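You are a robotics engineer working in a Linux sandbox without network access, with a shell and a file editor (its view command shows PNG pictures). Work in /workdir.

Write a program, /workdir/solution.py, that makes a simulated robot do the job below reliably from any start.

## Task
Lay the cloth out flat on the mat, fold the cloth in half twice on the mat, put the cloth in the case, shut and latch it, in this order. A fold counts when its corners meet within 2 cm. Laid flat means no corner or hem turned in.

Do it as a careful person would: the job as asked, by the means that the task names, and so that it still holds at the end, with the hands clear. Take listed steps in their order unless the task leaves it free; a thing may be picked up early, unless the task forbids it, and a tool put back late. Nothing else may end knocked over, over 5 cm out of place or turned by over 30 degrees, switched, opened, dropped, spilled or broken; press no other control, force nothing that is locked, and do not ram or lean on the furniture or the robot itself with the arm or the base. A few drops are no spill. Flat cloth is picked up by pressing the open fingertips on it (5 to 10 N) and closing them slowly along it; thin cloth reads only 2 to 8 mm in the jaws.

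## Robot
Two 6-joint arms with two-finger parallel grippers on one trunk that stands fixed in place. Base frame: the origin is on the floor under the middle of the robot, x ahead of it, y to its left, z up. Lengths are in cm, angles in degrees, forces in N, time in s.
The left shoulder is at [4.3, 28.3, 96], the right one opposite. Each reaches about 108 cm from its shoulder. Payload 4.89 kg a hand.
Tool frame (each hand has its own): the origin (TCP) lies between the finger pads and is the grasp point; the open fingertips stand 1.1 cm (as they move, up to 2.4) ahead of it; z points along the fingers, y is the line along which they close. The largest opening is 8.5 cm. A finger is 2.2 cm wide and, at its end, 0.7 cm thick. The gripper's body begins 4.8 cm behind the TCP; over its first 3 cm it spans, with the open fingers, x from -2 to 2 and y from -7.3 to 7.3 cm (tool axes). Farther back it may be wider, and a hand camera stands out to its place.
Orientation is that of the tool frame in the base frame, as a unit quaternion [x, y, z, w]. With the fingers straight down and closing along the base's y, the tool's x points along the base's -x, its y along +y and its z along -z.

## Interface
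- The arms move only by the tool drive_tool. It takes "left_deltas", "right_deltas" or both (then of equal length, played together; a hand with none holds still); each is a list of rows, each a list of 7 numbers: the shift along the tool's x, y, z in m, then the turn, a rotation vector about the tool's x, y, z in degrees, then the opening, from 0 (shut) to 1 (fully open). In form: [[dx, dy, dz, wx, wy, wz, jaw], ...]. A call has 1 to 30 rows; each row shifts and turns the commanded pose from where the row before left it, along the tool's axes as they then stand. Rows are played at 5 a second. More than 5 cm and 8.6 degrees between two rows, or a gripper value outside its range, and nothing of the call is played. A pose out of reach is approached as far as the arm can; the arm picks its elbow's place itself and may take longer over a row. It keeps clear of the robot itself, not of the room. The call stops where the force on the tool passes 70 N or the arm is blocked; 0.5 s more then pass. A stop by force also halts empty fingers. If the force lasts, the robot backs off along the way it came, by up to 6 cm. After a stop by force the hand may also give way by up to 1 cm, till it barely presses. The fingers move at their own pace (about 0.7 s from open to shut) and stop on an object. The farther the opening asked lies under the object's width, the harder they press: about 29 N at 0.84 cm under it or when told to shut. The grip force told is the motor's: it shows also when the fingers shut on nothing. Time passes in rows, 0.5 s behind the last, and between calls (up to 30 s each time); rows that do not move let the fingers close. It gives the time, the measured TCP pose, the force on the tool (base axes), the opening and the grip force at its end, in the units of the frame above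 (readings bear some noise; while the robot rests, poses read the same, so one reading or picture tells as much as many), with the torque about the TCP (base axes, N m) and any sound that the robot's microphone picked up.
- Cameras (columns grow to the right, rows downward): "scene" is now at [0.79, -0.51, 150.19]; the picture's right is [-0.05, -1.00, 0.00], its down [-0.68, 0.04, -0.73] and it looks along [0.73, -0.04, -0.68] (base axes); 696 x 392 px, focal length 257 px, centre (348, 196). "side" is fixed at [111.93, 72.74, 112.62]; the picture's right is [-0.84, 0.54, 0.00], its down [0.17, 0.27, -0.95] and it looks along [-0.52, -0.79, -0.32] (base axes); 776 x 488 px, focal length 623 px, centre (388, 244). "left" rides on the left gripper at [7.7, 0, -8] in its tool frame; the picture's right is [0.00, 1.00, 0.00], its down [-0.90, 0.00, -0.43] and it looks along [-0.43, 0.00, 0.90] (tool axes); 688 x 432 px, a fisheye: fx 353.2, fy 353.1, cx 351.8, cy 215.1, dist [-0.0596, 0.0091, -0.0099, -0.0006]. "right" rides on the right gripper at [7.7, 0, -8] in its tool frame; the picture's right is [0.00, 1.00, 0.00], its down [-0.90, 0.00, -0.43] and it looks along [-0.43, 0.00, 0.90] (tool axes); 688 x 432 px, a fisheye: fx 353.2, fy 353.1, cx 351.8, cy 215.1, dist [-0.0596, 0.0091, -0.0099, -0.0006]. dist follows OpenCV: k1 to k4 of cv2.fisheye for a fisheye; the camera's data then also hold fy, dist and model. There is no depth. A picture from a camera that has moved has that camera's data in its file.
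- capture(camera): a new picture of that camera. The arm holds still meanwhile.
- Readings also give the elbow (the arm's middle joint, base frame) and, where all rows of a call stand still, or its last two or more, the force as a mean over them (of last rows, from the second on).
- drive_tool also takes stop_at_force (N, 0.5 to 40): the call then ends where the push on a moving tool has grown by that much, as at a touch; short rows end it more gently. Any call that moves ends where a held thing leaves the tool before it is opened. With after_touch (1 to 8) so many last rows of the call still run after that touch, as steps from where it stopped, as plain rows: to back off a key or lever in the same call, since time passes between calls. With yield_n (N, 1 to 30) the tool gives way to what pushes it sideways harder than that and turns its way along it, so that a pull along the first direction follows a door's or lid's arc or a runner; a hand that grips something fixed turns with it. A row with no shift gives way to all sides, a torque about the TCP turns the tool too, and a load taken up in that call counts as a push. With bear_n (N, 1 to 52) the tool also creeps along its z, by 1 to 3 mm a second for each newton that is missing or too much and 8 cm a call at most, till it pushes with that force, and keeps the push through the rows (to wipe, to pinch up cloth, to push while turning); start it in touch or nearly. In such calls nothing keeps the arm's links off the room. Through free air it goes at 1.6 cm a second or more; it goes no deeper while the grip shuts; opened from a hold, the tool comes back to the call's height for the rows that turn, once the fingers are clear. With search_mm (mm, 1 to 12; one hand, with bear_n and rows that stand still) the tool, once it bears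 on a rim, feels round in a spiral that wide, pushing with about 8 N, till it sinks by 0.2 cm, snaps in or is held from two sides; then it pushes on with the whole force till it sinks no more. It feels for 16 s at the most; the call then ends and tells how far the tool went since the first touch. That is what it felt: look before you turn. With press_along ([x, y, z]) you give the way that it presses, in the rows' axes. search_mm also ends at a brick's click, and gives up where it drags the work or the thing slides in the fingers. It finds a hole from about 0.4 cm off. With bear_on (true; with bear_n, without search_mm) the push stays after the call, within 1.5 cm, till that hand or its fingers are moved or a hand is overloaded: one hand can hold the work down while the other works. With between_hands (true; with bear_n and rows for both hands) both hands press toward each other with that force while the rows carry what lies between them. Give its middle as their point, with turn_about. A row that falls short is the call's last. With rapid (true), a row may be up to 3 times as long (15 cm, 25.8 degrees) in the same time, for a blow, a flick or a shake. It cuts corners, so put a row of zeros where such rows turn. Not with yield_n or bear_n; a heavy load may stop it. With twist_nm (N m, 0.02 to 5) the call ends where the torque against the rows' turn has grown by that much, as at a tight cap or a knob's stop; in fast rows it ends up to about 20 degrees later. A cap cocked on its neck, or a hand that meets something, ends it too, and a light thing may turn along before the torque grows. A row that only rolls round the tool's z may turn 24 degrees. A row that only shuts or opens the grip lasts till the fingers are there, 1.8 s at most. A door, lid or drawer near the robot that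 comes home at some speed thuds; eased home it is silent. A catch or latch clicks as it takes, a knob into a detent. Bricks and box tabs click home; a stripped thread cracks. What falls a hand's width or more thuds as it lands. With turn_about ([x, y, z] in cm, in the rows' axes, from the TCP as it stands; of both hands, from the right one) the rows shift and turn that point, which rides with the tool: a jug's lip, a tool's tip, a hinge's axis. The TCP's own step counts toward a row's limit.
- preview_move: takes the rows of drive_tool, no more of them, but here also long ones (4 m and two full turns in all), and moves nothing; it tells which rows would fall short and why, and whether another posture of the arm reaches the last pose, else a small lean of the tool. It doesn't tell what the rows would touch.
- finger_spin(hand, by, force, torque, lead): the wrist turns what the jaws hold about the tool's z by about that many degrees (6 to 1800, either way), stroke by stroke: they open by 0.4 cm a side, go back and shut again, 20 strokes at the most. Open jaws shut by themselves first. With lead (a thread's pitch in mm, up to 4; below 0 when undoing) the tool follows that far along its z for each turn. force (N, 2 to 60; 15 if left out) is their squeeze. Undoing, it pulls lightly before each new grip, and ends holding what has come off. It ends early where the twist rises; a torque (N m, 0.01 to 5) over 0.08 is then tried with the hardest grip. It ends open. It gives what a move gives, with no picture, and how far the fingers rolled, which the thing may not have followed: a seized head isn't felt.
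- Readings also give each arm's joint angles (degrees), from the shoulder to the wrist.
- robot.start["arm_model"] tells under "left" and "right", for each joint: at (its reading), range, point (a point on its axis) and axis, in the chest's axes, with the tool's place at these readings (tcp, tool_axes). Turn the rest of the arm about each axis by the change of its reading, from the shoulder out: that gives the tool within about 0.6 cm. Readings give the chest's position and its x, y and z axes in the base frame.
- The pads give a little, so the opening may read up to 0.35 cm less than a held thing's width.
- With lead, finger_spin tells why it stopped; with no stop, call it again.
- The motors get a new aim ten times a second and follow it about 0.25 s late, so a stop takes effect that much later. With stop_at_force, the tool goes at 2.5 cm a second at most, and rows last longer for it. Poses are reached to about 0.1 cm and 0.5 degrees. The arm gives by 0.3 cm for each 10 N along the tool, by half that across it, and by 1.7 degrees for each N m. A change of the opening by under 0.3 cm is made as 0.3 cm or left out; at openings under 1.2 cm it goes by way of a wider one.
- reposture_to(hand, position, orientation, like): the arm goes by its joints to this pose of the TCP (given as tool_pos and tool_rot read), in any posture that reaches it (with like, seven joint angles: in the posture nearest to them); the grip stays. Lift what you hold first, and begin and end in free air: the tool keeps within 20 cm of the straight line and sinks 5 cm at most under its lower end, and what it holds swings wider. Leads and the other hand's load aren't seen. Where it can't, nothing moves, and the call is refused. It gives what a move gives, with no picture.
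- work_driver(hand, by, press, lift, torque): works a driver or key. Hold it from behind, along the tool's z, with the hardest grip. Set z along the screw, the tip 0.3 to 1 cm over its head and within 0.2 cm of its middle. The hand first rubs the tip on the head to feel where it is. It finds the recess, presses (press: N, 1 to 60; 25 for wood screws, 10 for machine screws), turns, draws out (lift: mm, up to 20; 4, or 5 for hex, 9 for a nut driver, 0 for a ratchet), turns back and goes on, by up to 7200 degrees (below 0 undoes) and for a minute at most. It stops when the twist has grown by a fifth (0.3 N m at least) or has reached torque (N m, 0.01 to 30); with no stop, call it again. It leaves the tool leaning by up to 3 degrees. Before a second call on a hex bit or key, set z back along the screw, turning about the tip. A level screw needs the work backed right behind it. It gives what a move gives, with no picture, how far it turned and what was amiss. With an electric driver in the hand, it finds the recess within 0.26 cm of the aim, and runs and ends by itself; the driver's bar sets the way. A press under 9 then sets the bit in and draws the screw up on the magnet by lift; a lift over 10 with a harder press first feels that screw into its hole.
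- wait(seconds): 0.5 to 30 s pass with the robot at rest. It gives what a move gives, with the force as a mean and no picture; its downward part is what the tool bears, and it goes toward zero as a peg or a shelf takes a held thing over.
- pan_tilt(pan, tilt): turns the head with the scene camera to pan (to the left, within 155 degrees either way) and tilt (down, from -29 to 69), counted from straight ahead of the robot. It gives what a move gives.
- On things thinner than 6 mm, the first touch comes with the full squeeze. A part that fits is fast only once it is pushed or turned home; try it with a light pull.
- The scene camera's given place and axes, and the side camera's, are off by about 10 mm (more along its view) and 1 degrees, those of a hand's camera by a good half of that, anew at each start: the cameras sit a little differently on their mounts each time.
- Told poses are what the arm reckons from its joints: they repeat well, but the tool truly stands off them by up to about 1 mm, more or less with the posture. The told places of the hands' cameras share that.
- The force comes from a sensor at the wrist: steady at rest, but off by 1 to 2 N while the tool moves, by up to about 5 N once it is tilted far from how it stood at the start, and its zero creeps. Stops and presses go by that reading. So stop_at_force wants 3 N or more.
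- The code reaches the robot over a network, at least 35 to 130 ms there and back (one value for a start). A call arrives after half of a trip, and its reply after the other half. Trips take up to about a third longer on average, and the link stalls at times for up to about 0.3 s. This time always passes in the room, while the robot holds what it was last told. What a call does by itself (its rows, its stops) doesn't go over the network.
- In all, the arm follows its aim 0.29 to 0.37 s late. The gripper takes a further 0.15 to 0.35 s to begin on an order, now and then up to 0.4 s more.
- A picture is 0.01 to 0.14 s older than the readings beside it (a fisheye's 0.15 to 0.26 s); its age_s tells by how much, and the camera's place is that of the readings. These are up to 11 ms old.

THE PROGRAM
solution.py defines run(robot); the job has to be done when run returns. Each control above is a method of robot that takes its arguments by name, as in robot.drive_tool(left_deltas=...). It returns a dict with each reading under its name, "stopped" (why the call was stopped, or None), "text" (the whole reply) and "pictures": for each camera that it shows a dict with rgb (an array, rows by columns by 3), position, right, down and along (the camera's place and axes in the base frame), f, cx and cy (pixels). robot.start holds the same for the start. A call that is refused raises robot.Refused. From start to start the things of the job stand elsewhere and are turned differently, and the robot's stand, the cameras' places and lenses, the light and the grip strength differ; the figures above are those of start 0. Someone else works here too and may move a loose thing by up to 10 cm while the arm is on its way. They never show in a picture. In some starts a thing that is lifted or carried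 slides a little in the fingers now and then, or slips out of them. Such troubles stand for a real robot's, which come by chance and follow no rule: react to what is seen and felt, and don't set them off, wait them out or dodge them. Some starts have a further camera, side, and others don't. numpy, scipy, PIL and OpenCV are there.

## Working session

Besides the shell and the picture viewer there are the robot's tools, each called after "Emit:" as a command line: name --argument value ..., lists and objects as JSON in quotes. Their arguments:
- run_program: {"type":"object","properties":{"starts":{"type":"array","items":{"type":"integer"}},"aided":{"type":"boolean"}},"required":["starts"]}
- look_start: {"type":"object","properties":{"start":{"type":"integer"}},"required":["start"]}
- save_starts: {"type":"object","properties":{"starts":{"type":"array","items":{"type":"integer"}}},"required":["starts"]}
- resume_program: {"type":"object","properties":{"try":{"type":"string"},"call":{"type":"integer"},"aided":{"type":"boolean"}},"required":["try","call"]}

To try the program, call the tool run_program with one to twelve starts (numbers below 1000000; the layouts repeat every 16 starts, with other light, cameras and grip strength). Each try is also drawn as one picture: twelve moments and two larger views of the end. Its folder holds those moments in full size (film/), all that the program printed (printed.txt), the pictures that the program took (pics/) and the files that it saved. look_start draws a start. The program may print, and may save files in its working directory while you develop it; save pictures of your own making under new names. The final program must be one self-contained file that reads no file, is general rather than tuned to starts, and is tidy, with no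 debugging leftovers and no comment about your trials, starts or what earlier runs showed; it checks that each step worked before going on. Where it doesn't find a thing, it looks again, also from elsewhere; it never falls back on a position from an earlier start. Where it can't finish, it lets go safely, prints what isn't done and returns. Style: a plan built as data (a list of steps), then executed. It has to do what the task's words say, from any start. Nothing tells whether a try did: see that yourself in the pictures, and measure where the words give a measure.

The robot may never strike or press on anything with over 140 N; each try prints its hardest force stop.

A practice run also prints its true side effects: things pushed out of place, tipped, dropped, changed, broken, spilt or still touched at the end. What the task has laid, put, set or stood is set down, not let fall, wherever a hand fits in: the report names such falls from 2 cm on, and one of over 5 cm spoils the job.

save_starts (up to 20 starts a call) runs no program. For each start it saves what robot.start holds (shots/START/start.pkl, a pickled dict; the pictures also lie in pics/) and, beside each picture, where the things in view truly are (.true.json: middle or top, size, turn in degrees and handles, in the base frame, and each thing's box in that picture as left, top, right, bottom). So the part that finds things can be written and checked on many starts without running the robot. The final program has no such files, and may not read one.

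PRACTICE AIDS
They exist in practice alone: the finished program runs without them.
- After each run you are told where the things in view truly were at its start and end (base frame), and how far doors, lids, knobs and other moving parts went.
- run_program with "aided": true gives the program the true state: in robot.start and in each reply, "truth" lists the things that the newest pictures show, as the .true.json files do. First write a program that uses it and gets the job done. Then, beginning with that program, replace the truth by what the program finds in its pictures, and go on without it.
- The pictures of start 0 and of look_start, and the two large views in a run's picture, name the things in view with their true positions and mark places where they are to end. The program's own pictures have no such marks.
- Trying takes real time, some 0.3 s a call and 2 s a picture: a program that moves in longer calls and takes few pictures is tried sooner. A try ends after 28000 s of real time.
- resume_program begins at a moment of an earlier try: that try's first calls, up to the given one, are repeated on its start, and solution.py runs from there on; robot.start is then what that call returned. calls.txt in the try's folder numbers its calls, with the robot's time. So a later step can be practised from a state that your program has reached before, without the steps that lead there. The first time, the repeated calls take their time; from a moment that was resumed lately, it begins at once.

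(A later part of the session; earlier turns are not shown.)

```bash
cd /workdir/dev; cat p9_case.py p4_survey.py dbg.py e45.py build.py
```

```text
# ---------------------------------------------------------------- handling the case

def check_case_in_place(job):
    """Make sure with one picture that the case still stands where it was last seen."""
    view = job.eyes.look("right")[0]
    rays = case_outline(view)
    share = np.mean(np.abs(case_misfit(job.case, [(view, rays)])) < 0.8) if len(rays) > 20 else 0.0
    DBG.log("in place?", round(share, 2), len(rays))  #DBG
    if share < 0.5:
        DBG.save("moved", view.picture["rgb"][:, :, ::-1])  #DBG
        raise Trouble("the case has been moved")


def carrying_route(job, goal):
    """Poses of the right hand, on a side wall, that take the case from its place to a goal."""
    case, arm = job.case, job.hands.arm["right"]
    turn = wrap(goal.yaw - case.yaw)
    options = []
    for turn in (turn, turn - np.copysign(360, turn)):
        shares = np.linspace(0, 1, 3 + int(abs(turn) / 15))
        cases = [replace(case, centre=case.centre + share * (goal.centre - case.centre), yaw=case.yaw + share * turn)
                 for share in shares]
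        for wall in (-1, 1):
            for front, flip in ((-1.0, 180), (1.0, 0)):
                route = [pose(stage.place(front, wall * (CASE_HALF - 0.15)), case.z + 3.0,
                              wrap(case.yaw + flip) + share * turn) for stage, share in zip(cases, shares)]
                if arm.can_follow(route):
                    room = min(arm.clearance(shifted(step, z=up), stage.lid_surface())
                               for step, stage in zip(route, cases) for up in (0, 6, 12))
                    options.append((min(room, 3) - abs(turn) / 200, room, route))
    DBG.log("carry options", [round(o[1], 1) for o in options])  #DBG
    if not options or max(option[1] for option in options) < 0:
        return None
    return max(options, key=lambda option: option[0])[2]


def move_case(job, goal):
    """Carry the open case by a side wall, just clear of the table, and set it down at the goal."""
    hands = job.hands
    for _ in range(4):
        if distance(job.case.centre, goal.centre) < 2.5 and abs(wrap(job.case.yaw - goal.yaw)) < 12:
            return
        halfway = replace(goal, yaw=job.case.yaw + wrap(goal.yaw - job.case.yaw) / 2)
        stage, route = next(((stage, route) for stage in (goal, halfway) if (route := carrying_route(job, stage))),
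                            (None, None))
        if route is None:
            raise Trouble("the hand cannot take the case")
        job.travel({"right": shifted(route[0], z=9)}, {"right": 5.0})
        check_case_in_place(job)
        hands.go({"right": shifted(route[0], z=4)}, openings={"right": 3.0})
        if hands.touch({"right": route[0]}, 5.0):
            raise Trouble("the fingers met the case's rim")
        hands.set_opening({"right": 0})
        hands.go({"right": shifted(route[0], z=0.9)}, 4)
        if hands.holds("right"):
            hands.go({"right": [shifted(step, z=0.9) for step in route[1:]]}, 10)
            hands.go({"right": route[-1]}, 3)
            job.case = replace(job.case, centre=stage.centre, yaw=stage.yaw)
        hands.set_opening({"right": 3.0})
        find_case(job)
    raise Trouble("the case did not get to its place")


def clear_mat(job):
    """Set the case aside, its lid turned away, so that the hands have room over the mat."""
    job.rest("left")
    find_case(job)
    job.home = job.home or job.case
    move_case(job, replace(job.case, centre=job.mat.place(-5, -45), yaw=job.mat.yaw + 90))


def return_case(job):
    """Put the case back where it stood."""
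    job.rest("left")
    find_case(job, free_lid=True)
    move_case(job, job.home)


LID_GAP = 2.8                  # the jaws' opening round the lid


def lid_route(case, corner, swing, flip):
    """Poses with the jaws loosely round a front corner of the lid, from open to nearly shut.

    The hand leans ever more toward the given side, so that the lid rests on the lower finger.
    """
    outward = heading(case.yaw + corner * swing)
    route = []
    for angle in np.linspace(case.lid - 3.5, 3, 12):
        lean = np.radians(np.clip(92 - angle, 0, 48))
        along = np.append(-np.sin(lean) * outward, -np.cos(lean))
        spot = case.on_lid(LID_LENGTH - 1.4, corner * (CASE_HALF - 1.4), 0, angle)
        normal = case.on_lid(0, 0, 1, angle) - case.on_lid(0, 0, 0, angle)
        closing = unit(normal - (normal @ along) * along)
        axes = np.column_stack([np.cross(flip * closing, along), flip * closing, along])
        route.append(pose_of(spot + closing * LID_GAP / 2 - TIP * along, axes))
    route = np.array(route)
    route[:, 3] = np.degrees(np.unwrap(np.radians(route[:, 3])))
    return [*route, shifted(route[-1], *(3.5 * outward))]


def shut_lid(job):
    """Tip the lid over and ease it down."""
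    hands = job.hands
    find_case(job, free_lid=True)
    if job.case.lid > 70:
        routes = (lid_route(job.case, corner, swing, flip)
                  for swing in (0, 45, 90, 120) for corner in (-1, 1) for flip in (-1, 1))
        route = next(filter(hands.arm["right"].can_follow, routes), None)
        if route is None:
            raise Trouble("the lid is out of reach")
        job.travel({"right": shifted(route[0], z=5)}, {"right": LID_GAP})
        check_case_in_place(job)
        if hands.touch({"right": route[0]}):
            raise Trouble("the fingers met the lid's edge")
        hands.go({"right": route[1:-2]}, 10)
        hands.go({"right": route[-2:]}, 3)
        DBG.log("lid sounds", hands.heard("thud"))  #DBG
        job.case = replace(job.case, lid=0.0)
        find_case(job, free_lid=True)
    if job.case.lid > 5:
        raise Trouble("the lid is not shut")
    job.case = replace(job.case, lid=0.0)


def latch_is_shut(job):
    """Whether, seen from above, the yellow latch lies flat against the case's front."""
    case = job.case
    point = case.place(LATCH_FRONT + 1)[:2]
    yaw = wrap(case.yaw - 90, 180)
    job.travel({"right": job.view_pose(point, 18, yaw)}, {"right": FULL_OPENING})
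    view = job.eyes.look("right")[0]
    grid = Grid(point, 10, 0.1)
    yellow = grid.points[largest_patch(view.from_above(grid, case.z + LATCH_HEIGHT + 1) == YELLOW)]
    if len(yellow) < 50:
        raise Trouble("the latch is not where it was")
    reach = np.percentile((yellow - case.centre) @ heading(case.yaw), 99)
    DBG.log("latch reach", round(reach, 2), DBG.truth.get("case latch", {}).get("now")); DBG.top("latch", grid, case.z + LATCH_HEIGHT + 1, [view])  #DBG
    return reach < LATCH_FRONT + LATCH_LENGTH / 2


def shut_latch(job):
    """Sweep the shut fingers up along the latch's tip until it clicks home."""
    hands, arm = job.hands, job.hands.arm["right"]
    if latch_is_shut(job):
        return
    case = job.case
    yaw = wrap(case.yaw, 180)
    start = arm.within_reach(pose(case.place(LATCH_FRONT + LATCH_LENGTH + 2.4), case.z + 0.9, yaw), heading(yaw))
    start[:2] += 2 * np.radians(start[4:])
    inward = -heading(case.yaw)
    job.travel({"right": shifted(start, *-inward, z=8)}, {"right": 0})
    check_case_in_place(job)
    hands.go({"right": [shifted(start, *-inward), start]}, 6)
    hands.trace({"right": [shifted(start, *(3.8 * inward), z=3.9)]}, 2)
    DBG.log("click", hands.heard("click"))  #DBG
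    hands.go({"right": shifted(start, z=7)}, 8)
    find_case(job)
    if not latch_is_shut(job):
        raise Trouble("the latch did not take")


# ---------------------------------------------------------------- the plan

def withdraw(job):
    job.rest(*HANDS)


PLAN = [
    ("find the mat", survey_mat),
    ("find the table's edge", survey_brink),
    ("make room on the mat", clear_mat),
    ("lay the cloth out flat", spread_cloth),
    ("fold the cloth once", fold_first),
    ("fold the cloth again", fold_second),
    ("put the cloth in the case", stow_cloth),
    ("put the case back", return_case),
    ("shut the lid", shut_lid),
    ("latch the lid", shut_latch),
    ("bring the hands clear", withdraw),
]
MOST_SETBACKS = 12


def release_safely(job):
    """Bring the free hands clear, lay whatever is still held on the mat, and let go."""
    hands = job.hands
    held = [hand for hand in HANDS if hands.holds(hand)]
    for hand in sorted(set(HANDS) - set(held), key=lambda hand: -hands.pose(hand)[2]):
        job.rest(hand)
    if not held:
        return
    now = {hand: hands.pose(hand) for hand in held}
    if min(step[2] for step in now.values()) > job.mat.z + 8:
        shift = job.mat.place(-4, middle_line(job)) - np.mean([step[:2] for step in now.values()], axis=0)
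        hands.trace({hand: [job.raised(step), *(
            hands.arm[hand].within_reach(pose(step[:2] + shift + (ahead, 0), job.mat.z + height, step[3]))
            for ahead, height in ((-2, 33), (8, 6)))] for hand, step in now.items()})
    hands.touch({hand: at_height(hands.pose(hand), job.mat.z + 2.0) for hand in held}, 6.0)
    hands.set_opening(dict.fromkeys(held, 3.0))
    job.rise(*held)


def execute(job, index=0):
    """Work through the plan; after a setback, go on from the step that mends it."""
    actions = [action for _, action in PLAN]
    while index < len(PLAN):
        name, action = PLAN[index]
        DBG.state(job, str(index)); DBG.log("STEP", name)  #DBG
        if DBG.stop(index): return  #DBG
        try:
            action(job)
            index += 1
        except (Trouble, job.robot.Refused) as trouble:
            print(f"Setback in '{name}': {trouble}.")
            DBG.log("TROUBLE", trouble)  #DBG
            job.setbacks += 1
            if isinstance(trouble, Rumpled):
                index = actions.index(spread_cloth)
            try:
                release_safely(job)
            except (Trouble, job.robot.Refused) as further:
                print(f"While letting go: {further}.")
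            if job.setbacks > MOST_SETBACKS:
                print("Not done: " + "; ".join(name for name, _ in PLAN[index:]) + ".")
                return
            if DBG.give_up(job.setbacks): return  #DBG
    print("The cloth is folded and in the case, which is shut and latched.")


def run(robot):
    robot = DBG.wrap(robot)  #DBG
    execute(Job(robot))
# ---------------------------------------------------------------- the job

class Job:
    """The robot and what it knows of the table."""

    def __init__(self, robot):
        self.robot = robot
        self.hands = Hands(robot)
        self.eyes = Eyes(robot, self.hands)
        self.mat = None
        self.brink = None      # the table's near edge, as an x in the mat's axes
        self.case = None
        self.home = None       # where the case belongs
        self.side = 27.0       # the cloth's side, measured anew once it lies flat
        self.shape = None      # the cloth as last seen, as long as it has not been touched
        self.setbacks = 0

    @property
    def safe_z(self):
        """A height at which the fingertips pass over the open lid."""
        return (self.mat.z if self.mat else TABLE_GUESS) + 29

    def raised(self, hand_pose):
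        """The upright pose at the safe height over a lower one."""
        return hand_pose if hand_pose[2] >= self.safe_z else pose(hand_pose, self.safe_z, hand_pose[3])

    def rise(self, *hands):
        z = self.safe_z
        low = {hand: self.raised(self.hands.pose(hand)) for hand in hands if self.hands.pose(hand)[2] < z - 0.5}
        if low:
            self.hands.go(low)

    def travel(self, goals, openings=None):
        """Bring hands to their goals by way of the safe height."""
        routes = {hand: [self.raised(self.hands.pose(hand)), self.raised(goal), goal] for hand, goal in goals.items()}
        self.hands.go(routes, openings=openings)

    def rest_pose(self, hand):
        return pose((50, 47 * SIDE[hand]), self.safe_z + 6)

    def rest(self, *hands):
        away = [hand for hand in hands if distance(self.hands.pose(hand), self.rest_pose(hand)) > 2]
        if away:
            self.travel({hand: self.rest_pose(hand) for hand in away})

    def view_pose(self, point, height, yaw=0.0, lean=0.0):
        """A pose from which a point on the table shows in the part of the picture free of fingers."""
        back = (height + 10) * np.tan(np.radians(13 + lean)) - 7.7
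        return pose(point - back * heading(yaw), self.mat.z + height, yaw, lean * heading(yaw))


def head_views(job):
    """Pictures of the head camera, each in another direction."""
    for pan, tilt in ((0, 42), (-20, 45), (20, 45), (0, 55)):
        job.robot.pan_tilt(pan=pan, tilt=tilt)
        yield job.eyes.look("scene")[0]


def survey_mat(job):
    """Find the mat, feel its height and calibrate the hand cameras on it."""
    hands = job.hands
    job.rest(*HANDS)
    hands.set_opening(dict.fromkeys(HANDS, 0))
    hands.wait(1)
    hands.empty = {hand: hands.width(hand) for hand in HANDS}
    hands.set_opening(dict.fromkeys(HANDS, FULL_OPENING))
    job.mat = next(filter(None, map(spot_mat, head_views(job))), None)
    if job.mat is None:
        raise Trouble("the mat is nowhere to be seen")
    views = []
    for hand in HANDS:
        for height, yaw, lean in ((40, 0, 0), (33, -75, 12), (30, 45, -5), (29, -25, 25)):
            job.travel({hand: job.view_pose(job.mat.centre, height, yaw * SIDE[hand], lean)})
            views += job.eyes.look(hand)
        job.rest(hand)

    grid = Grid(job.mat.centre, 24, 0.5)
    bare = views[0].from_above(grid, job.mat.z) == MAT
    room = np.minimum(cv2.distanceTransform(bare.astype(np.uint8), cv2.DIST_L2, 3) * grid.cell, 6)
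    room -= 0.1 * np.linalg.norm(grid.points - job.mat.place(-10, 8), axis=2)
    spot = grid.place(np.unravel_index(np.argmax(room), room.shape))
    job.travel({"left": pose(spot, job.mat.z + 3)}, {"left": 1.5})
    if not hands.touch({"left": shifted(hands.pose("left"), z=-7)}):
        raise Trouble("the mat was not felt")
    job.mat.z = hands.pose("left")[2]
    job.travel({"left": job.rest_pose("left")}, {"left": FULL_OPENING})
    job.mat, errors = calibrate(views, job.mat)
    job.eyes.error.update(errors)


def survey_brink(job):
    """Find the table's near edge, over which a hem can be taken by its faces."""
    near = job.mat.place(-job.mat.size[0] / 2, 0)
    job.travel({hand: job.view_pose(near + (0, 13 * SIDE[hand]), 30) for hand in HANDS},
               dict.fromkeys(HANDS, FULL_OPENING))
    job.brink = find_brink(job.eyes.look(*HANDS), job.mat)


def find_case(job, free_lid=False):
    """Look at the case from two sides with the right hand's camera; search anew if it has gone."""
    def look_near(point):
        views = []
        for sideways, yaw in ((9, -25), (-7, 20)):
            job.travel({"right": job.view_pose(point + (0, sideways), 44, yaw, 4)}, {"right": FULL_OPENING})
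            views += job.eyes.look("right")
        return views

    def places():
        if job.case:
            yield job.case.centre
        job.rest(*HANDS)
        for view in head_views(job):
            yield spot_case(view, job.mat.z)

    for point in places():
        if point is None:
            continue
        views = look_near(point)
        case, share = fit_case(views, [job.case], free_lid) if job.case else (None, 0)
        if share < 0.7:
            lids = (LID_OPEN, 50, 0) if free_lid else (LID_OPEN,)
            guesses = [Case(point, yaw, job.mat.z - 0.1, lid) for yaw in range(0, 360, 45) for lid in lids]
            case, share = fit_case(views, guesses, free_lid)
        DBG.log("case", case, round(share, 2), "TRUE", DBG.truth.get("case"), DBG.truth.get("case lid", {}).get("now"))  #DBG
        if share > 0.6:
            job.case = case
            return views
    raise Trouble("the case is nowhere to be seen")


import os, pickle, time
np.set_printoptions(precision=2, suppress=True, linewidth=200)
class TimeUp(Exception): pass
def pick():
    for i in range(999):
        try: os.close(os.open('/tmp/lock%d'%i,os.O_CREAT|os.O_EXCL)); return i
        except FileExistsError: pass
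class _Debug:
    def __init__(s): s.f=None; s.n=0; s.views=[]; s.t=0; s.truth={}; s.t0=time.time(); s.calls=0
    def log(s,*a):
        if s.f is None: s.f=open('log.txt','w')
        print('[%d %.0fs]'%(s.calls,s.t),*a,file=s.f,flush=True)
    def drive(s,h,opt):
        r=h.reading; s.t=r['time_s']
        extra=[l for l in r['text'].split('\n') if any(w in l for w in ('sound','heard','click','thud','short'))]
        s.log('  drive',opt or '',' | '.join('%s %s w%.2f F%s'%(k[0],np.round(h.pose(k),1),h.width(k),np.round(h.force(k),1)) for k in HANDS),(r['stopped'] or '')[:90],extra or '')
    def view(s,v):
        s.log('  view',v.camera,len(s.views)); s.views.append(v)
        if len(s.views)>12: s.views[-13]=None
        pickle.dump((v.camera,v.picture,v.tool_axes,v.position,v.axes,dict(s.truth)),open('view%03d.pkl'%(len(s.views)-1),'wb')) if s.keep else None
    keep=False
    def wrap(s,robot):
        class W:
            def __getattr__(w,k):
                a=getattr(robot,k)
                if k in('start','Refused'): return a
                def f(**kw):
                    if s.t>s.limit: s.log('TIME LIMIT'); raise TimeUp()
                    r=a(**kw); s.calls+=1
                    for t in r.get('truth') or []: s.truth.setdefault(t['name'],{}).update(t)
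                    return r
                return f
        for t in robot.start.get('truth') or []: s.truth.setdefault(t['name'],{}).update(t)
        return W()
    def cloth(s,tag=''):
        t=s.truth.get('cloth')
        if t: s.log('TRUE cloth',tag,t['own_corners'],'top',t['top_z'],s.gaps())
    def gaps(s):
        t=s.truth.get('cloth')
        if not t: return ''
        K=np.array(t['own_corners']); return 'd01,12,23,30,02,13=%s open %.2f'%(np.round([distance(K[a],K[b]) for a,b in((0,1),(1,2),(2,3),(3,0),(0,2),(1,3))],1),t['lies_open'])
    def save(s,name,img):
        s.n+=1; cv2.imwrite('d%03d_%s.jpg'%(s.n,name),img); s.log('  saved d%03d_%s'%(s.n,name))
    def top(s,name,grid,z,views,marks=(),lines=()):
        ims=[]
        for v in views:
            im=v.from_above(grid,z,np.ascontiguousarray(v.picture['rgb'][:,:,::-1]))
            px=lambda p:tuple(int(round(x)) for x in ((np.asarray(p[:2])-grid.origin)/grid.cell)[::-1])
            for l in lines: cv2.polylines(im,[np.array([px(p) for p in l])],True,(255,255,255),1)
            t=s.truth.get('cloth')
            if t:
                for p in t['own_corners']: cv2.circle(im,px(p),4,(0,255,0),1)
            for p in marks: cv2.drawMarker(im,px(p),(0,0,255),cv2.MARKER_CROSS,9,1)
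            ims.append(im[::-1,::-1])
        s.save(name,np.hstack(ims))
    stop_at=99; most=99; limit=1e9
    def stop(s,i): return i>=s.stop_at
    def give_up(s,n): return n>=s.most
    def photo(s,job,cam=None):
        if cam: im=job.robot.capture(camera=cam)['pictures'][cam]['rgb'][60:,100:600,::-1]
        else:
            try:
                p=job.robot.capture(camera='side')['pictures']['side']; v=View('side',p); c=np.array(s.truth['cloth']['centre']) if 'cloth' in s.truth else np.append(job.mat.centre,80)
                x,y=np.clip(v.pixels(c).astype(int),(130,130),(640,355)); im=p['rgb'][y-130:y+130,x-130:x+130,::-1]
            except Exception: im=job.robot.capture(camera='scene')['pictures']['scene']['rgb'][20:320,190:500,::-1]
        s.save('photo',np.ascontiguousarray(im))
    def state(s,job,name):
        d={k:v for k,v in job.__dict__.items() if k not in('robot','hands','eyes','shape')}
        for k in('mat','case','home'):
            if d.get(k) is not None: d[k]=dict(d[k].__dict__)
        pickle.dump(dict(d=d,cast=job.eyes.cast,error=job.eyes.error,model=job.robot.start['arm_model'],opening=job.hands.opening,empty=job.hands.empty,calls=s.calls),open('state_%s_%d.pkl'%(name,s.calls),'wb'))
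    def load(s,robot,path):
        st=pickle.load(open(path,'rb')); robot.start['arm_model']=st['model']; s.calls=st['calls']
        if 'left_tool_pos' not in robot.start: robot.start.update(robot.wait(seconds=.5))
        job=Job(robot); job.__dict__.update(st['d'])
        for k,c in(('mat',Mat),('case',Case),('home',Case)):
            if st['d'].get(k) is not None: setattr(job,k,c(**st['d'][k]))
        job.eyes.cast,job.eyes.error=st['cast'],st['error']; job.hands.opening=st['opening']; job.hands.empty=st['empty']
        return job
DBG=_Debug()




def run(robot):
    DBG.limit=700; DBG.stop_at=6
    try: execute(Job(DBG.wrap(robot)))
    except TimeUp: print('time up')
import sys,glob,os
os.chdir('/workdir/dev')
final=sys.argv[1]=='final'
parts=sorted(glob.glob('p[0-9]_*.py'))
src=[open(p).read() for p in parts]
if final:
    out=''.join(l for l in ''.join(src).splitlines(True) if '#DBG' not in l).rstrip()+'\n'
    assert 'DBG' not in out
else:
    out=src[0]+open('dbg.py').read()+''.join(src[1:])+'\n'+(open(sys.argv[1]).read() if sys.argv[1]!='lib' else '')
compile(out,'s','exec')
open('/workdir/dev/lib.py' if sys.argv[1]=='lib' else '/workdir/solution.py','w').write(out)
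```

```bash
cd /workdir/dev; cat p3_vision.py
```

```text
# ---------------------------------------------------------------- pictures

UNSEEN, OTHER_THING, TABLE, MAT, YELLOW, TEAL = range(6)


def chroma(rgb):
    """Red and blue against green as log ratios, and the brightness."""
    light = cv2.GaussianBlur(np.asarray(rgb, np.float32), (0, 0), 0.8) + 6
    ratios = np.log(light[..., ::2] / light[..., 1:2])
    return ratios, light.max(axis=2)


def colour_cast(view):
    """How a camera tints the brown table top."""
    ratios, brightness = chroma(view.picture["rgb"])
    top = Grid((92, 0), (56, 100), 1.0)
    samples = view.from_above(top, TABLE_GUESS, ratios)[view.from_above(top, TABLE_GUESS, brightness) > 35]
    samples = samples[(samples[:, 1] > -0.6) & (samples[:, 0] - samples[:, 1] > 0.1) & (samples[:, 0] > -0.1)]
    if len(samples) < 300:
        return None
    centre = np.median(samples, axis=0)
    for _ in range(3):
        gaps = np.linalg.norm(samples - centre, axis=1)
        centre = np.median(samples[gaps <= np.median(gaps)], axis=0)
    return centre - (0.19, -0.23)


def classify(rgb, cast):
    ratios, brightness = chroma(rgb)
    red, blue = np.moveaxis(ratios - cast, 2, 0)
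    kinds = np.full(red.shape, OTHER_THING, np.uint8)
    lit = brightness > 28
    kinds[lit & (red - blue > 0.18) & (red > 0.06)] = TABLE
    kinds[lit & (blue - red > 0.12) & (blue > 0.06)] = MAT
    kinds[lit & (red < -0.42) & (blue < 0.14)] = TEAL
    kinds[lit & (blue < -0.45) & (red > -0.15) & (red < 0.1 - 0.45 * blue)] = YELLOW
    kinds[(kinds == TABLE) & ~thick(kinds == TABLE, 3)] = OTHER_THING    # streaks of sheen on the cloth
    return kinds


def grown(mask, cells):
    disc = cv2.getStructuringElement(cv2.MORPH_ELLIPSE, (2 * cells + 1,) * 2)
    return cv2.dilate(mask.astype(np.uint8), disc) > 0


def thick(mask, cells):
    """The mask without its thin streaks."""
    return grown(~grown(~mask, cells), cells)


def largest_patch(mask):
    count, labels, stats, _ = cv2.connectedComponentsWithStats(mask.astype(np.uint8))
    if count < 2:
        return np.zeros(mask.shape, bool)
    return labels == 1 + np.argmax(stats[1:, cv2.CC_STAT_AREA])


def outline(mask):
    """The outer boundary of the largest patch, as (row, column) pairs."""
    contours, _ = cv2.findContours(mask.astype(np.uint8), cv2.RETR_EXTERNAL, cv2.CHAIN_APPROX_NONE)
    if not contours:
        return np.zeros((0, 2), int)
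    return max(contours, key=cv2.contourArea)[:, 0, ::-1]


class Grid:
    """A window of square cells on the table; rows run along x and columns along y."""

    def __init__(self, centre, size, cell):
        self.cell = cell
        self.origin = np.asarray(centre[:2]) - np.asarray(size) / 2
        shape = np.round(np.broadcast_to(size, 2) / cell).astype(int)
        self.points = self.place(np.moveaxis(np.indices(shape), 0, 2))

    def place(self, cells):
        return self.origin + np.asarray(cells) * self.cell


class View:
    """A picture, with the kind of thing in each pixel and the camera's corrected place."""

    def __init__(self, camera, picture, tool_axes=None):
        self.camera, self.picture, self.tool_axes = camera, picture, tool_axes
        self.kinds = None
        self.focal = np.array([picture["f"], picture.get("fy", picture["f"])])
        self.middle = np.array([picture["cx"], picture["cy"]])
        self.fisheye = np.array(picture["dist"]) if picture.get("model") == "fisheye" else None
        self.mount(np.zeros(6))

    def mount(self, error):
        """Correct for a hand camera's shift and turn on its mount."""
        self.position = np.array(self.picture["position"], float)
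        self.axes = np.column_stack([self.picture[name] for name in ("right", "down", "along")])
        if self.tool_axes is not None:
            self.position += self.tool_axes @ error[:3]
            self.axes = self.axes @ Rotation.from_rotvec(error[3:], degrees=True).as_matrix()

    def pixels(self, points):
        local = (points - self.position) @ self.axes
        radius = np.maximum(np.linalg.norm(local[..., :2], axis=-1), 1e-9)
        angle = np.minimum(np.arctan2(radius, local[..., 2]), 1.25)
        if self.fisheye is None:
            reach = np.tan(angle)
        else:
            reach = angle * np.polyval([*self.fisheye[::-1], 1], angle ** 2)
        return self.middle + self.focal * local[..., :2] * (reach / radius)[..., None]

    def rays(self, pixels):
        flat = (np.asarray(pixels, float) - self.middle) / self.focal
        if self.fisheye is not None:
            flat = cv2.fisheye.undistortPoints(flat[None], np.eye(3), self.fisheye)[0]
        return np.column_stack([flat, np.ones(len(flat))]) @ self.axes.T

    def shadow(self, rays, z):
        """Where rays from the camera meet the level z."""
        return self.position[:2] + rays[:, :2] * ((z - self.position[2]) / rays[:, 2])[:, None]

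    def from_above(self, grid, z, layer=None):
        """What the camera sees in each cell of a grid at level z."""
        points = np.dstack([grid.points, np.full(grid.points.shape[:2], z)])
        where = self.pixels(points).astype(np.float32)
        return cv2.remap(self.kinds if layer is None else layer, where, None, cv2.INTER_NEAREST)


class Eyes:
    """The cameras, with what has been learnt of their tint and their mounts."""

    def __init__(self, robot, hands):
        self.robot, self.hands = robot, hands
        self.cast = {}
        self.error = {camera: np.zeros(6) for camera in (*HANDS, "scene")}

    def look(self, *cameras):
        self.hands.wait()
        views = []
        for camera in cameras:
            picture = self.robot.capture(camera=camera)["pictures"][camera]
            view = View(camera, picture, self.hands.frame(camera)[1] if camera in HANDS else None)
            view.mount(self.error[camera])
            if self.cast.get(camera) is None:
                self.cast[camera] = colour_cast(view)
            view.kinds = classify(picture["rgb"], 0 if self.cast[camera] is None else self.cast[camera])
            DBG.view(view)  #DBG
            views.append(view)
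        return views


# ---------------------------------------------------------------- the mat

MAT_THICKNESS = 0.2


@dataclass
class Mat:
    centre: np.ndarray
    yaw: float
    size: np.ndarray
    z: float

    def local(self, points):
        ahead = heading(self.yaw)
        return (points - self.centre) @ np.column_stack([ahead, across(ahead)])

    def place(self, x, y):
        ahead = heading(self.yaw)
        return self.centre + x * ahead + y * across(ahead)

    def overhang(self, points):
        return (np.abs(self.local(points)) - self.size / 2).max(axis=-1)


def spot_mat(view):
    """The mat's rough place in the head camera's picture, or None."""
    grid = Grid((88, 0), (70, 160), 0.5)
    blue = view.from_above(grid, TABLE_GUESS) == MAT
    blue = largest_patch(cv2.morphologyEx(blue.astype(np.uint8), cv2.MORPH_OPEN, np.ones((5, 5))))
    if blue.sum() * grid.cell ** 2 < 350:
        return None
    centre, size, yaw = cv2.minAreaRect(grid.points[blue].astype(np.float32))
    return Mat(np.array(centre), wrap(yaw, 90), np.full(2, max(size)), TABLE_GUESS)


def mat_edge_pixels(view, mat):
    """Pixels on the boundary between the mat and the bare table."""
    ratios, _ = chroma(view.picture["rgb"])
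    blueness = ratios[..., 1] - ratios[..., 0]
    is_mat, is_table = view.kinds == MAT, view.kinds == TABLE
    if not is_mat.any() or not is_table.any():
        return np.zeros((0, 2))
    level = (np.median(blueness[is_mat]) + np.median(blueness[is_table])) / 2
    bluer = blueness > level
    solid = [~grown(~mask, 2) for mask in (is_mat, is_table, view.kinds == OTHER_THING)]
    edge = bluer & grown(~bluer, 1) & grown(solid[0], 5) & grown(solid[1], 6)
    edge &= ~grown(solid[2] | (view.kinds >= YELLOW), 6)
    pixels = np.argwhere(edge)[::3, ::-1].astype(float)
    if len(pixels):
        pixels = pixels[np.abs(mat.overhang(view.shadow(view.rays(pixels), mat.z))) < 6]
    return pixels


def calibrate(views, mat):
    """Fit the mat and both hand cameras' mount errors to the mat's edges in many views."""
    edges = [(view, mat_edge_pixels(view, mat)) for view in views]
    edges = [(view, pixels) for view, pixels in edges if len(pixels) > 30]
    if any(sum(view.camera == hand for view, _ in edges) < 3 for hand in HANDS):
        raise Trouble("the mat's edges do not show in enough pictures")

    def unpack(values):
        return Mat(values[:2], values[2], values[3:5], mat.z), dict(zip(HANDS, values[5:].reshape(2, 6)))

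    def misfit(values):
        fitted, errors = unpack(values)
        gaps = [0.3 * values[5:]]
        for view, pixels in edges:
            view.mount(errors[view.camera])
            gaps.append(fitted.overhang(view.shadow(view.rays(pixels), mat.z)))
        return np.concatenate(gaps)

    values = np.concatenate([mat.centre, [mat.yaw], mat.size, np.zeros(12)])
    for scale in (1.0, 0.15):
        fit = least_squares(misfit, values, loss="cauchy", f_scale=scale, max_nfev=25)
        values = fit.x
    DBG.log("calib", np.round(values, 2), "med", np.round(np.median(np.abs(fit.fun)), 3), [len(p) for _, p in edges])  #DBG
    if np.median(np.abs(fit.fun)) > 0.2:
        raise Trouble("the pictures of the mat do not agree")
    return unpack(values)


def find_brink(views, mat):
    """Where the table ends toward the robot, as an x in the mat's axes."""
    xs = -mat.size[0] / 2 - np.arange(1, 20, 0.1)
    lines = np.array([[np.append(mat.place(x, y), mat.z - MAT_THICKNESS) for x in xs] for y in range(-25, 26)])
    ends = []
    for view in views:
        for kinds in cv2.remap(view.kinds, view.pixels(lines).astype(np.float32), None, cv2.INTER_NEAREST):
            end = np.argmax(kinds != TABLE)
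            if end > 0 and (kinds[end:end + 20] == OTHER_THING).all():
                ends.append(xs[end])
    agreeing = np.abs(np.subtract.outer(ends, ends)) < 0.4
    DBG.log("brink", np.percentile(ends or [0], [10, 30, 50, 70, 90]), len(ends), agreeing.sum(axis=1).max(initial=0))  #DBG
    if agreeing.sum(axis=1).max(initial=0) < 25:
        raise Trouble("the table's edge does not show")
    return float(np.median(np.array(ends)[agreeing[agreeing.sum(axis=1).argmax()]]))


# ---------------------------------------------------------------- the case

CASE_HALF = 9.3                # half the outer width of the square box
CASE_HEIGHT = 5.8
HINGE_BACK = 9.5               # hinge axis behind the box's middle
LID_LENGTH = 18.9
LID_OPEN = 112.0
LATCH_FRONT = 9.9              # latch pivot ahead of the box's middle
LATCH_HEIGHT = 3.8
LATCH_LENGTH = 2.5
LATCH_OPEN = 75.0


@dataclass
class Case:
    centre: np.ndarray
    yaw: float                 # the way that its latch faces
    z: float
    lid: float = LID_OPEN

    def place(self, front, left=0.0, up=0.0):
        ahead = heading(self.yaw)
        return np.append(self.centre + front * ahead + left * across(ahead), self.z + up)

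    def on_lid(self, out, left=0.0, above=0.0, angle=None):
        """A point so far out from the hinge and so far off the lid's outer face."""
        c, s = heading(self.lid if angle is None else angle)
        return self.place(out * c - above * s - HINGE_BACK, left, CASE_HEIGHT + out * s + above * c)

    def box_corners(self):
        return np.array([self.place(a * CASE_HALF, b * CASE_HALF, up)
                         for a in (-1, 1) for b in (-1, 1) for up in (0, CASE_HEIGHT)])

    def lid_corners(self, ceiling):
        """The corners of as much of the lid as lies under a given level."""
        length = min(LID_LENGTH, (ceiling - self.z - CASE_HEIGHT) / max(heading(self.lid)[1], 0.01))
        return np.array([self.on_lid(out, side * CASE_HALF, above)
                         for out in (0, length) for side in (-1, 1) for above in (0, 0.25)])

    def lid_surface(self):
        """Points all over the lid, to keep the arm clear of."""
        return np.array([self.on_lid(out, left) for out in np.linspace(0, LID_LENGTH + 1, 9)
                         for left in np.linspace(-CASE_HALF, CASE_HALF, 9)])


def case_outline(view):
    """Rays to the case's outline, but for the stretches where something hides it."""
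    teal = largest_patch(cv2.morphologyEx((view.kinds == TEAL).astype(np.uint8), cv2.MORPH_CLOSE, np.ones((7, 7))))
    cells = outline(teal)[::3]
    dark = np.asarray(view.picture["rgb"]).max(axis=2) < 62
    hidden = (view.kinds == YELLOW) | ~grown(~(dark & (view.kinds == OTHER_THING)), 2)
    hidden[[0, -1]] = hidden[:, [0, -1]] = True
    cells = cells[~grown(hidden, 7)[tuple(cells.T)]]
    rays = view.rays(cells[:, ::-1]) if len(cells) > 20 else np.zeros((0, 3))
    return rays[rays[:, 2] < -0.3 * np.linalg.norm(rays, axis=1)]


def case_misfit(case, outlines):
    """How far each point of the seen outlines lies from the outline that this case would have."""
    gaps = []
    for view, rays in outlines:
        parts = case.box_corners(), case.lid_corners(view.position[2] - 1)
        points = view.shadow(rays, case.z)
        gap = np.min([outside_hull(points, view.shadow(part - view.position, case.z)) for part in parts], axis=0)
        gaps.append(gap * rays[:, 2] / np.linalg.norm(rays, axis=1))
    return np.concatenate(gaps)


def fit_case(views, guesses, free_lid=False):
    """The case whose outline suits the views best, and the share of outline that it explains."""
    outlines = [(view, case_outline(view)) for view in views]
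    outlines = [(view, rays) for view, rays in outlines if len(rays) > 20]
    if not outlines:
        return guesses[0], 0.0

    def refine(guess, scale):
        def unpack(values):
            return replace(guess, centre=values[:2], yaw=values[2], lid=values[3] if free_lid else guess.lid)

        start = [*guess.centre, guess.yaw] + [guess.lid] * free_lid
        fit = least_squares(lambda values: case_misfit(unpack(values), outlines), start, loss="cauchy",
                            f_scale=scale, max_nfev=15, x_scale=[1, 1, 4, 4][:len(start)])
        return unpack(fit.x), float(np.mean(np.abs(fit.fun) < 0.5))

    return max((refine(refine(guess, 2.0)[0], 0.3) for guess in guesses), key=lambda result: result[1])


def spot_case(view, z):
    """The rough middle of the case in the head camera's picture, or None."""
    grid = Grid((88, 0), (70, 180), 0.5)
    teal = largest_patch(view.from_above(grid, z + CASE_HEIGHT / 2) == TEAL)
    if teal.sum() * grid.cell ** 2 < 80:
        return None
    points = grid.points[teal]
    span = np.linalg.norm(points - view.position[:2], axis=1)
    return points[span < span.min() + 22].mean(axis=0)
```

```bash
cd /workdir; cat /tmp/an2.py; cat /tmp/an3.py; ls runs | tail -20; cut -c1-220 runs/077_*60*/log.txt | grep -v "  view\|saved" | grep -B7 "GRIP" | head -80
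```

```text
import re,sys,glob,numpy as np,collections,pickle
R=collections.defaultdict(list)
for d in sorted(glob.glob(sys.argv[1]+'_*')):
    st=pickle.load(open(sorted(glob.glob(d+'/state_1_*'))[0],'rb')); e=st['empty']
    print(d[-2:],e)
    for l in open(d+'/log.txt'):
        if 'GRIP [' in l:
            for h,lay,w,x,y,rd in re.findall(r"\('(\w+)', ([\d.]+), ([\d.]+), array\(\[ *([-\d.]+) *, *([-\d.]+) *\]\), ([\d.]+)",l):
                R[lay,round(float(w),1)].append(round(float(rd)-e[h],2))
for k,v in sorted(R.items()): print(k,len(v),sorted(v))
import re,sys,glob,numpy as np
from ast import literal_eval as L
for d in sorted(glob.glob('runs/'+sys.argv[1]+'_*')):
    out=[];K=None
    for l in open(d+'/log.txt'):
        m=re.search(r'TRUE cloth look (\[\[.*?\]\])',l)
        if m: K=np.array(L(m[1]))
        m=re.search(r"GRIP \[\('left', ([\d.]+), ([\d.]+), array\(\[ *([-\d.]+) *, *([-\d.]+) *\]\), ([\d.]+)",l)
        if m: g=np.array([float(m[3]),float(m[4])]); dg=np.linalg.norm(K[:,:2]-g,axis=1); kg=dg.argmin(); lay=m[1]
        m=re.search(r'drive.* l \[ *([-\d.]+) +([-\d.]+) +([-\d.]+)',l)
        if m: h=np.array([float(m[1]),float(m[2])])
        m=re.search(r'LENGTH ([\d.]+)',l)
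        if m:
            dd=np.linalg.norm(K[:,:2]-h,axis=1)
            out.append('%s%d:%.0f>(%s)L%.0f'%('P' if lay=='0' else 'S',kg,dg.min(),' '.join('%.0f'%v for v in dd),float(m[1])))
    print(d[-2:],'  '.join(out))
075_start44
075_start45
075_start47
076_start9
077_start48
077_start49
077_start50
077_start52
077_start53
077_start55
077_start56
077_start58
077_start59
077_start60
077_start61
077_start63
078_start48
078_start55
078_start58
078_start60
[77 139s] CHOOSE [] 0.34 False 0
[78 146s]   drive  l [  84.5   49.4   83.8 -132.7    0.1   -0.2] w7.05 F[0.3 0.3 0.1] | r [ 50.  -46.9 109.1  -0.2   0.    0. ] w8.53 F[-0.1 -0.2  0.5]  
[81 149s]   drive  l [  84.6   49.1   74.6 -132.7    0.     0.3] w4.43 F[0.1 0.7 0.7] | r [ 50.  -46.9 109.1  -0.2   0.    0. ] w8.53 F[-0.1  0.   0.7]  
[82 151s]   drive {'bear_n': 10, 'bear_on': True} l [  84.7   49.    73.9 -132.8    0.4    0. ] w4.51 F[ 0.1 -0.6  7.4] | r [ 50.  -46.9 109.1  -0.2   0.1   0.1] w8.53 F[-0.1 -0.2  0.7]  
[82 151s]   landed [(np.float64(0.06), [-0.2, -0.1, -0.04])]
[83 156s]   drive {'bear_n': 10, 'bear_on': True} l [  84.6   49.2   74.2 -132.5   -0.2    0.2] w0.32 F[-1.6  0.1  9.8] | r [ 50.  -46.9 109.1  -0.2   0.1   0.1] w8.53 F[-0.1 -0.2  0.7]  
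[84 158s]   drive  l [  84.5   49.2   75.1 -132.5   -0.2    0.3] w0.32 F[ 0.3  0.1 -0.5] | r [ 50.  -46.9 109.1  -0.2   0.    0. ] w8.53 F[-0.1 -0.3  0.8]  
[84 158s] GRIP [('left', 0, 4.445, array([84.6, 49.1]), 0.32, True)]
--
[96 187s]   drive  l [ 73.9  37.1  82.8 -89.6   0.2   0.3] w3.00 F[-0.1 -0.1 -0.2] | r [ 50.2 -47.  109.2   0.3   0.2   0.1] w8.53 F[-0.4 -0.1  0.4]  
[97 191s]   drive  l [ 71.4  18.7  83.8 -81.2  -0.1  -0.1] w6.99 F[ 0.4 -0.1 -0.3] | r [ 50.2 -47.  109.2   0.3   0.2   0. ] w8.53 F[0.  0.  0.7]  
[100 194s]   drive  l [ 72.3  18.4  74.6 -80.9   0.   -0.2] w4.51 F[ 0.   0.6 -0.1] | r [ 50.2 -47.  109.2   0.3   0.2   0. ] w8.53 F[0.2 0.2 0.6]  
[101 197s]   drive {'bear_n': 10, 'bear_on': True} l [ 72.4  18.4  74.  -81.   -0.1  -0.3] w4.40 F[-1.6  0.8  8.5] | r [ 50.2 -47.  109.2   0.3   0.2   0. ] w8.53 F[ 0.3 -0.   0.5]  
[101 197s]   landed [(np.float64(0.24), [-0.08, 0.32, -0.04])]
[102 206s]   drive {'bear_n': 10, 'bear_on': True} l [ 72.3  18.5  74.3 -80.3   0.3   0. ] w0.35 F[ 0.4  0.5 10.2] | r [ 50.2 -47.  109.2   0.3   0.2   0. ] w8.53 F[ 0.8 -0.1  0.2]  
[103 208s]   drive  l [ 72.3  18.5  75.3 -80.3   0.3   0. ] w0.19 F[ 0.4  0.2 -0.4] | r [ 50.2 -47.  109.2   0.3   0.2   0. ] w8.53 F[ 0.8 -0.2  0.4]  
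[103 208s] GRIP [('left', 0, 4.445, array([72.3, 18.5]), 0.19, True)]
--
[115 235s]   drive  l [ 74.   37.2  82.8 -89.8   0.1   0.4] w3.00 F[ 0.   0.  -0.1] | r [ 50.  -47.  109.2   0.2  -0.    0.3] w8.53 F[0.7 0.2 0.1]  
[116 239s]   drive  l [ 70.   21.6  83.9 -87.1   0.2   0. ] w6.99 F[-0.1  0.2 -0.4] | r [ 50.  -47.1 109.2   0.2  -0.    0.2] w8.53 F[0.8 0.7 0.2]  
[119 242s]   drive  l [ 71.2  21.6  74.5 -87.1   0.2   0. ] w4.48 F[ 0.5  0.1 -0.1] | r [ 50.  -47.1 109.2   0.2  -0.    0.2] w8.53 F[0.9 0.5 0.3]  
[120 245s]   drive {'bear_n': 10, 'bear_on': True} l [ 71.2  21.6  74.  -87.1  -0.    0.2] w4.43 F[-1.   0.3  8.3] | r [ 49.9 -47.1 109.2   0.2  -0.    0.2] w8.53 F[0.7 0.5 0.4]  
[120 245s]   landed [(np.float64(0.22), [0.05, 0.18, -0.03])]
[121 254s]   drive {'bear_n': 10, 'bear_on': True} l [ 71.2  21.5  74.3 -87.2  -0.1  -0.2] w0.27 F[-3.2 -1.2 11. ] | r [ 49.9 -47.1 109.2   0.2  -0.    0.2] w8.53 F[0.7 0.6 0.3]  
[122 255s]   drive  l [ 71.1  21.6  75.3 -87.2  -0.2  -0.3] w0.24 F[ 0.5  0.1 -0.5] | r [ 50.  -47.1 109.2   0.2  -0.    0.2] w8.53 F[0.7 0.5 0.6]  
[122 255s] GRIP [('left', 0, 4.445, array([71.2, 21.6]), 0.24, True)]
--
[134 282s]   drive  l [ 74.3  36.9  82.5 -90.3   0.3  -0.2] w2.97 F[ 0.9  0.2 -0.2] | r [ 50.1 -47.  109.4   0.2  -0.3  -0.1] w8.53 F[0.4 0.1 0.1]  
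[135 287s]   drive  l [  66.1   15.4   83.8 -108.    -0.2    0. ] w6.97 F[0.3 0.1 0.2] | r [ 50.1 -47.  109.4   0.2  -0.3  -0.2] w8.53 F[0.6 0.2 0.3]  
[138 290s]   drive  l [  64.5   15.9   74.5 -107.5   -0.2    0.1] w4.43 F[ 0.1  0.3 -0.1] | r [ 50.1 -47.  109.4   0.2  -0.3  -0.2] w8.53 F[0.4 0.2 0.5]  
[139 292s]   drive {'bear_n': 10, 'bear_on': True} l [  64.7   15.9   74.  -107.5    0.7   -0.2] w4.56 F[ 1.1 -0.1  7.8] | r [ 50.1 -47.  109.4   0.2  -0.3  -0.2] w8.53 F[0.4 0.1 0.3]  
[139 292s]   landed [(np.float64(0.17), [-0.09, -0.25, -0.02])]
[140 302s]   drive {'bear_n': 10, 'bear_on': True} l [  64.5   15.9   74.3 -107.5   -0.1   -0.1] w0.32 F[ 3.1  0.8 10. ] | r [ 50.1 -47.  109.4   0.2  -0.3  -0.2] w8.53 F[0.5 0.2 0.1]  
[141 303s]   drive  l [  64.3   15.9   75.3 -108.    -0.6    0. ] w0.19 F[ 0.3  0.3 -0.3] | r [ 50.1 -47.  109.4   0.2  -0.3  -0.2] w8.53 F[0.3 0.  0.5]  
[141 303s] GRIP [('left', 0, 4.445, array([64.5, 15.9]), 0.19, True)]
--
[163 343s] CHOOSE [] 0.34 False 0
[164 349s]   drive  l [ 76.4  14.4  83.9 -85.5  -0.2  -0. ] w7.05 F[ 0.2  0.4 -0.2] | r [ 50.  -47.  109.    0.2   0.1   0.3] w8.53 F[ 0.8 -0.1  0.8]  
[167 352s]   drive  l [ 75.5  14.2  74.5 -86.   -0.2  -0. ] w4.43 F[0.  0.2 0. ] | r [ 50.  -47.  109.    0.2   0.1   0.3] w8.53 F[ 0.5 -0.2  0.6]  
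[168 354s]   drive {'bear_n': 10, 'bear_on': True} l [ 75.5  14.2  74.  -85.9  -0.    0.2] w4.51 F[-2.5  1.   8.5] | r [ 50.  -47.  109.    0.2   0.1   0.3] w8.53 F[ 0.6 -0.1  0.6]  
[168 354s]   landed [(np.float64(0.17), [0.02, 0.06, 0.0])]
[169 358s]   drive {'bear_n': 10, 'bear_on': True} l [ 75.6  14.1  74.3 -86.4   0.4  -0.6] w0.19 F[ 0.  -1.3  9.3] | r [ 50.  -47.  109.    0.2   0.1   0.3] w8.53 F[0.4 0.1 0.6]  
[170 359s]   drive  l [ 75.5  14.2  75.2 -86.4   0.3  -0.2] w0.19 F[ 0.4  0.3 -0.3] | r [ 50.  -47.  109.    0.2   0.1   0.3] w8.53 F[0.8 0.  0.8]  
[170 359s] GRIP [('left', 0, 4.445, array([75.5, 14.2]), 0.19, True)]
--
[182 386s]   drive  l [ 74.   37.   82.7 -89.8   0.3   0. ] w3.00 F[ 0.2 -0.1 -0.7] | r [ 49.9 -46.9 109.    0.1   0.2   0.1] w8.53 F[0.8 0.1 0.6]  
[183 391s]   drive  l [ 81.9  13.6  83.8 -61.3  -0.4  -0.2] w6.99 F[-0.1  0.1 -0.3] | r [ 49.9 -46.9 109.    0.1   0.2   0. ] w8.53 F[0.5 0.5 0.7]  
[186 394s]   drive  l [ 80.9  11.9  74.5 -61.3   0.2   0.3] w4.51 F[-0.2  0.4 -0.3] | r [ 49.9 -46.9 109.    0.1   0.2   0. ] w8.53 F[0.5 0.3 0.7]  
[187 396s]   drive {'bear_n': 10, 'bear_on': True} l [ 81.1  12.   73.9 -61.1   0.8   0.7] w4.56 F[-0.   2.4  7.8] | r [ 49.9 -46.9 109.    0.1   0.2   0. ] w8.53 F[0.6 0.3 0.6]  
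[187 396s]   landed [(np.float64(0.14), [0.22, -0.18, 0.04])]
[188 401s]   drive {'bear_n': 10, 'bear_on': True} l [ 81.   11.7  74.3 -61.2  -0.3  -0.2] w1.24 F[1.5 2.9 9.9] | r [ 49.9 -46.9 109.    0.1   0.2   0. ] w8.53 F[0.5 0.2 0.6]  
[189 403s]   drive  l [ 80.8  11.7  75.2 -61.2  -0.7  -0.7] w0.16 F[ 0.6  0.4 -0.4] | r [ 49.9 -46.9 109.    0.1   0.2   0. ] w8.53 F[0.4 0.4 0.6]  
[189 403s] GRIP [('left', 0, 4.445, array([80.9, 11.8]), 0.16, True)]
--
[201 430s]   drive  l [ 74.1  36.9  82.5 -90.2   0.1  -0.1] w3.05 F[ 0.3  0.  -0.6] | r [ 50.  -46.9 109.6   0.1  -0.1  -0.1] w8.53 F[0.1 0.1 0.4]  
[202 435s]   drive  l [  74.5    9.8   83.8 -115.3    0.2   -0. ] w7.05 F[ 0.2  0.2 -0.2] | r [ 50.  -46.9 109.6   0.1  -0.1  -0.2] w8.53 F[ 0.1 -0.1  0.6]  
[205 438s]   drive  l [  74.     9.5   74.5 -115.6   -0.1   -0.1] w4.43 F[ 0.3  0.1 -0.3] | r [ 50.  -46.9 109.6   0.1  -0.1  -0.2] w8.53 F[ 0.1 -0.3  0.4]  
[206 440s]   drive {'bear_n': 10, 'bear_on': True} l [  74.     9.5   74.  -115.6   -0.1    0.1] w4.51 F[-2.1  1.   8.3] | r [ 50.  -46.9 109.6   0.1  -0.1  -0.2] w8.53 F[ 0.  -0.1  0.5]  
[206 440s]   landed [(np.float64(0.19), [0.08, 0.18, -0.03])]
[207 446s]   drive {'bear_n': 10, 'bear_on': True} l [  74.2    9.3   74.2 -115.4    0.1   -0.2] w0.24 F[-0.4 -1.  11. ] | r [ 50.  -46.9 109.6   0.1  -0.1  -0.2] w8.53 F[-0.1  0.1  0.5]  
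[208 447s]   drive  l [  74.     9.4   75.2 -115.4    0.1   -0.2] w0.24 F[ 0.1 -0.2 -0.7] | r [ 50.  -46.9 109.6   0.1  -0.1  -0.2] w8.53 F[ 0.  -0.1  0.6]  
[208 447s] GRIP [('left', 0, 4.445, array([74.1,  9.4]), 0.24, True)]
--
[220 474s]   drive  l [ 73.8  37.   82.6 -89.9  -0.2  -0. ] w3.05 F[ 0.3  0.3 -0.7] | r [ 49.9 -47.  109.   -0.5   0.    0.3] w8.53 F[0.1 0.  0.6]  
[221 478s]   drive  l [ 73.3  14.8  83.9 -72.3  -0.2  -0. ] w6.99 F[ 0.   0.2 -0.2] | r [ 49.9 -46.9 109.   -0.5   0.    0.3] w8.53 F[ 0.4 -0.1  0.7]  
[224 481s]   drive  l [ 73.3  14.1  74.5 -72.3   0.3  -0.1] w4.43 F[-0.1  0.3 -0.2] | r [ 49.9 -46.9 109.   -0.5   0.    0.3] w8.53 F[ 0.4 -0.2  0.3]  
[225 484s]   drive {'bear_n': 10, 'bear_on': True} l [ 73.3  14.1  74.  -72.3   0.2   0. ] w4.48 F[-1.   0.9  8.9] | r [ 49.9 -46.9 109.   -0.5   0.    0.3] w8.53 F[ 0.3 -0.2  0.5]  
[225 484s]   landed [(np.float64(0.22), [0.03, 0.25, -0.04])]
[226 489s]   drive {'bear_n': 10, 'bear_on': True} l [ 73.3  14.1  74.2 -72.3   0.8   0.1] w0.19 F[ 2.6  0.5 11.3] | r [ 49.9 -46.9 109.   -0.5   0.    0.3] w8.53 F[ 0.2 -0.2  0.6]  
[227 490s]   drive  l [ 73.1  14.2  75.2 -72.4   0.3   0. ] w0.19 F[ 0.4  0.  -0.5] | r [ 49.9 -46.9 109.   -0.5   0.    0.3] w8.53 F[ 0.2 -0.2  0.6]  
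[227 490s] GRIP [('left', 0, 4.445, array([73.2, 14.1]), 0.19, True)]
--
[249 530s] CHOOSE [] 0.37 False 0
[250 538s]   drive  l [  68.9   23.2   83.8 -136.6   -0.5    0. ] w7.05 F[ 0.3  0.2 -0.3] | r [ 50.1 -47.  109.1   0.1   0.3  -0.1] w8.53 F[0.6 0.2 0.5]  
[253 540s]   drive  l [  68.9   23.3   74.5 -137.1    0.3    0.1] w4.43 F[0.2 0.3 0.3] | r [ 50.1 -47.  109.1   0.1   0.3  -0.1] w8.53 F[0.7 0.1 0.4]  
[254 543s]   drive {'bear_n': 10, 'bear_on': True} l [  68.9   23.3   74.1 -137.1    0.4    0.2] w4.48 F[-0.9  0.3  8.6] | r [ 50.  -47.  109.1   0.1   0.3  -0.1] w8.53 F[0.6 0.1 0.5]  
[254 543s]   landed [(np.float64(0.27), [0.01, 0.13, 0.02])]
[255 551s]   drive {'bear_n': 10, 'bear_on': True} l [  68.8   23.3   74.3 -136.9    0.    -0.1] w0.27 F[ 0.1  0.6 10.5] | r [ 50.1 -47.  109.1   0.1   0.3  -0.1] w8.53 F[0.7 0.2 0.4]  
[256 553s]   drive  l [  68.6   23.3   75.3 -136.8    0.     0. ] w0.16 F[ 0.6  0.1 -0.1] | r [ 50.1 -47.  109.1   0.1   0.3  -0.1] w8.53 F[0.7 0.1 0.6]  
[256 553s] GRIP [('left', 0, 4.445, array([68.7, 23.3]), 0.16, True)]
```

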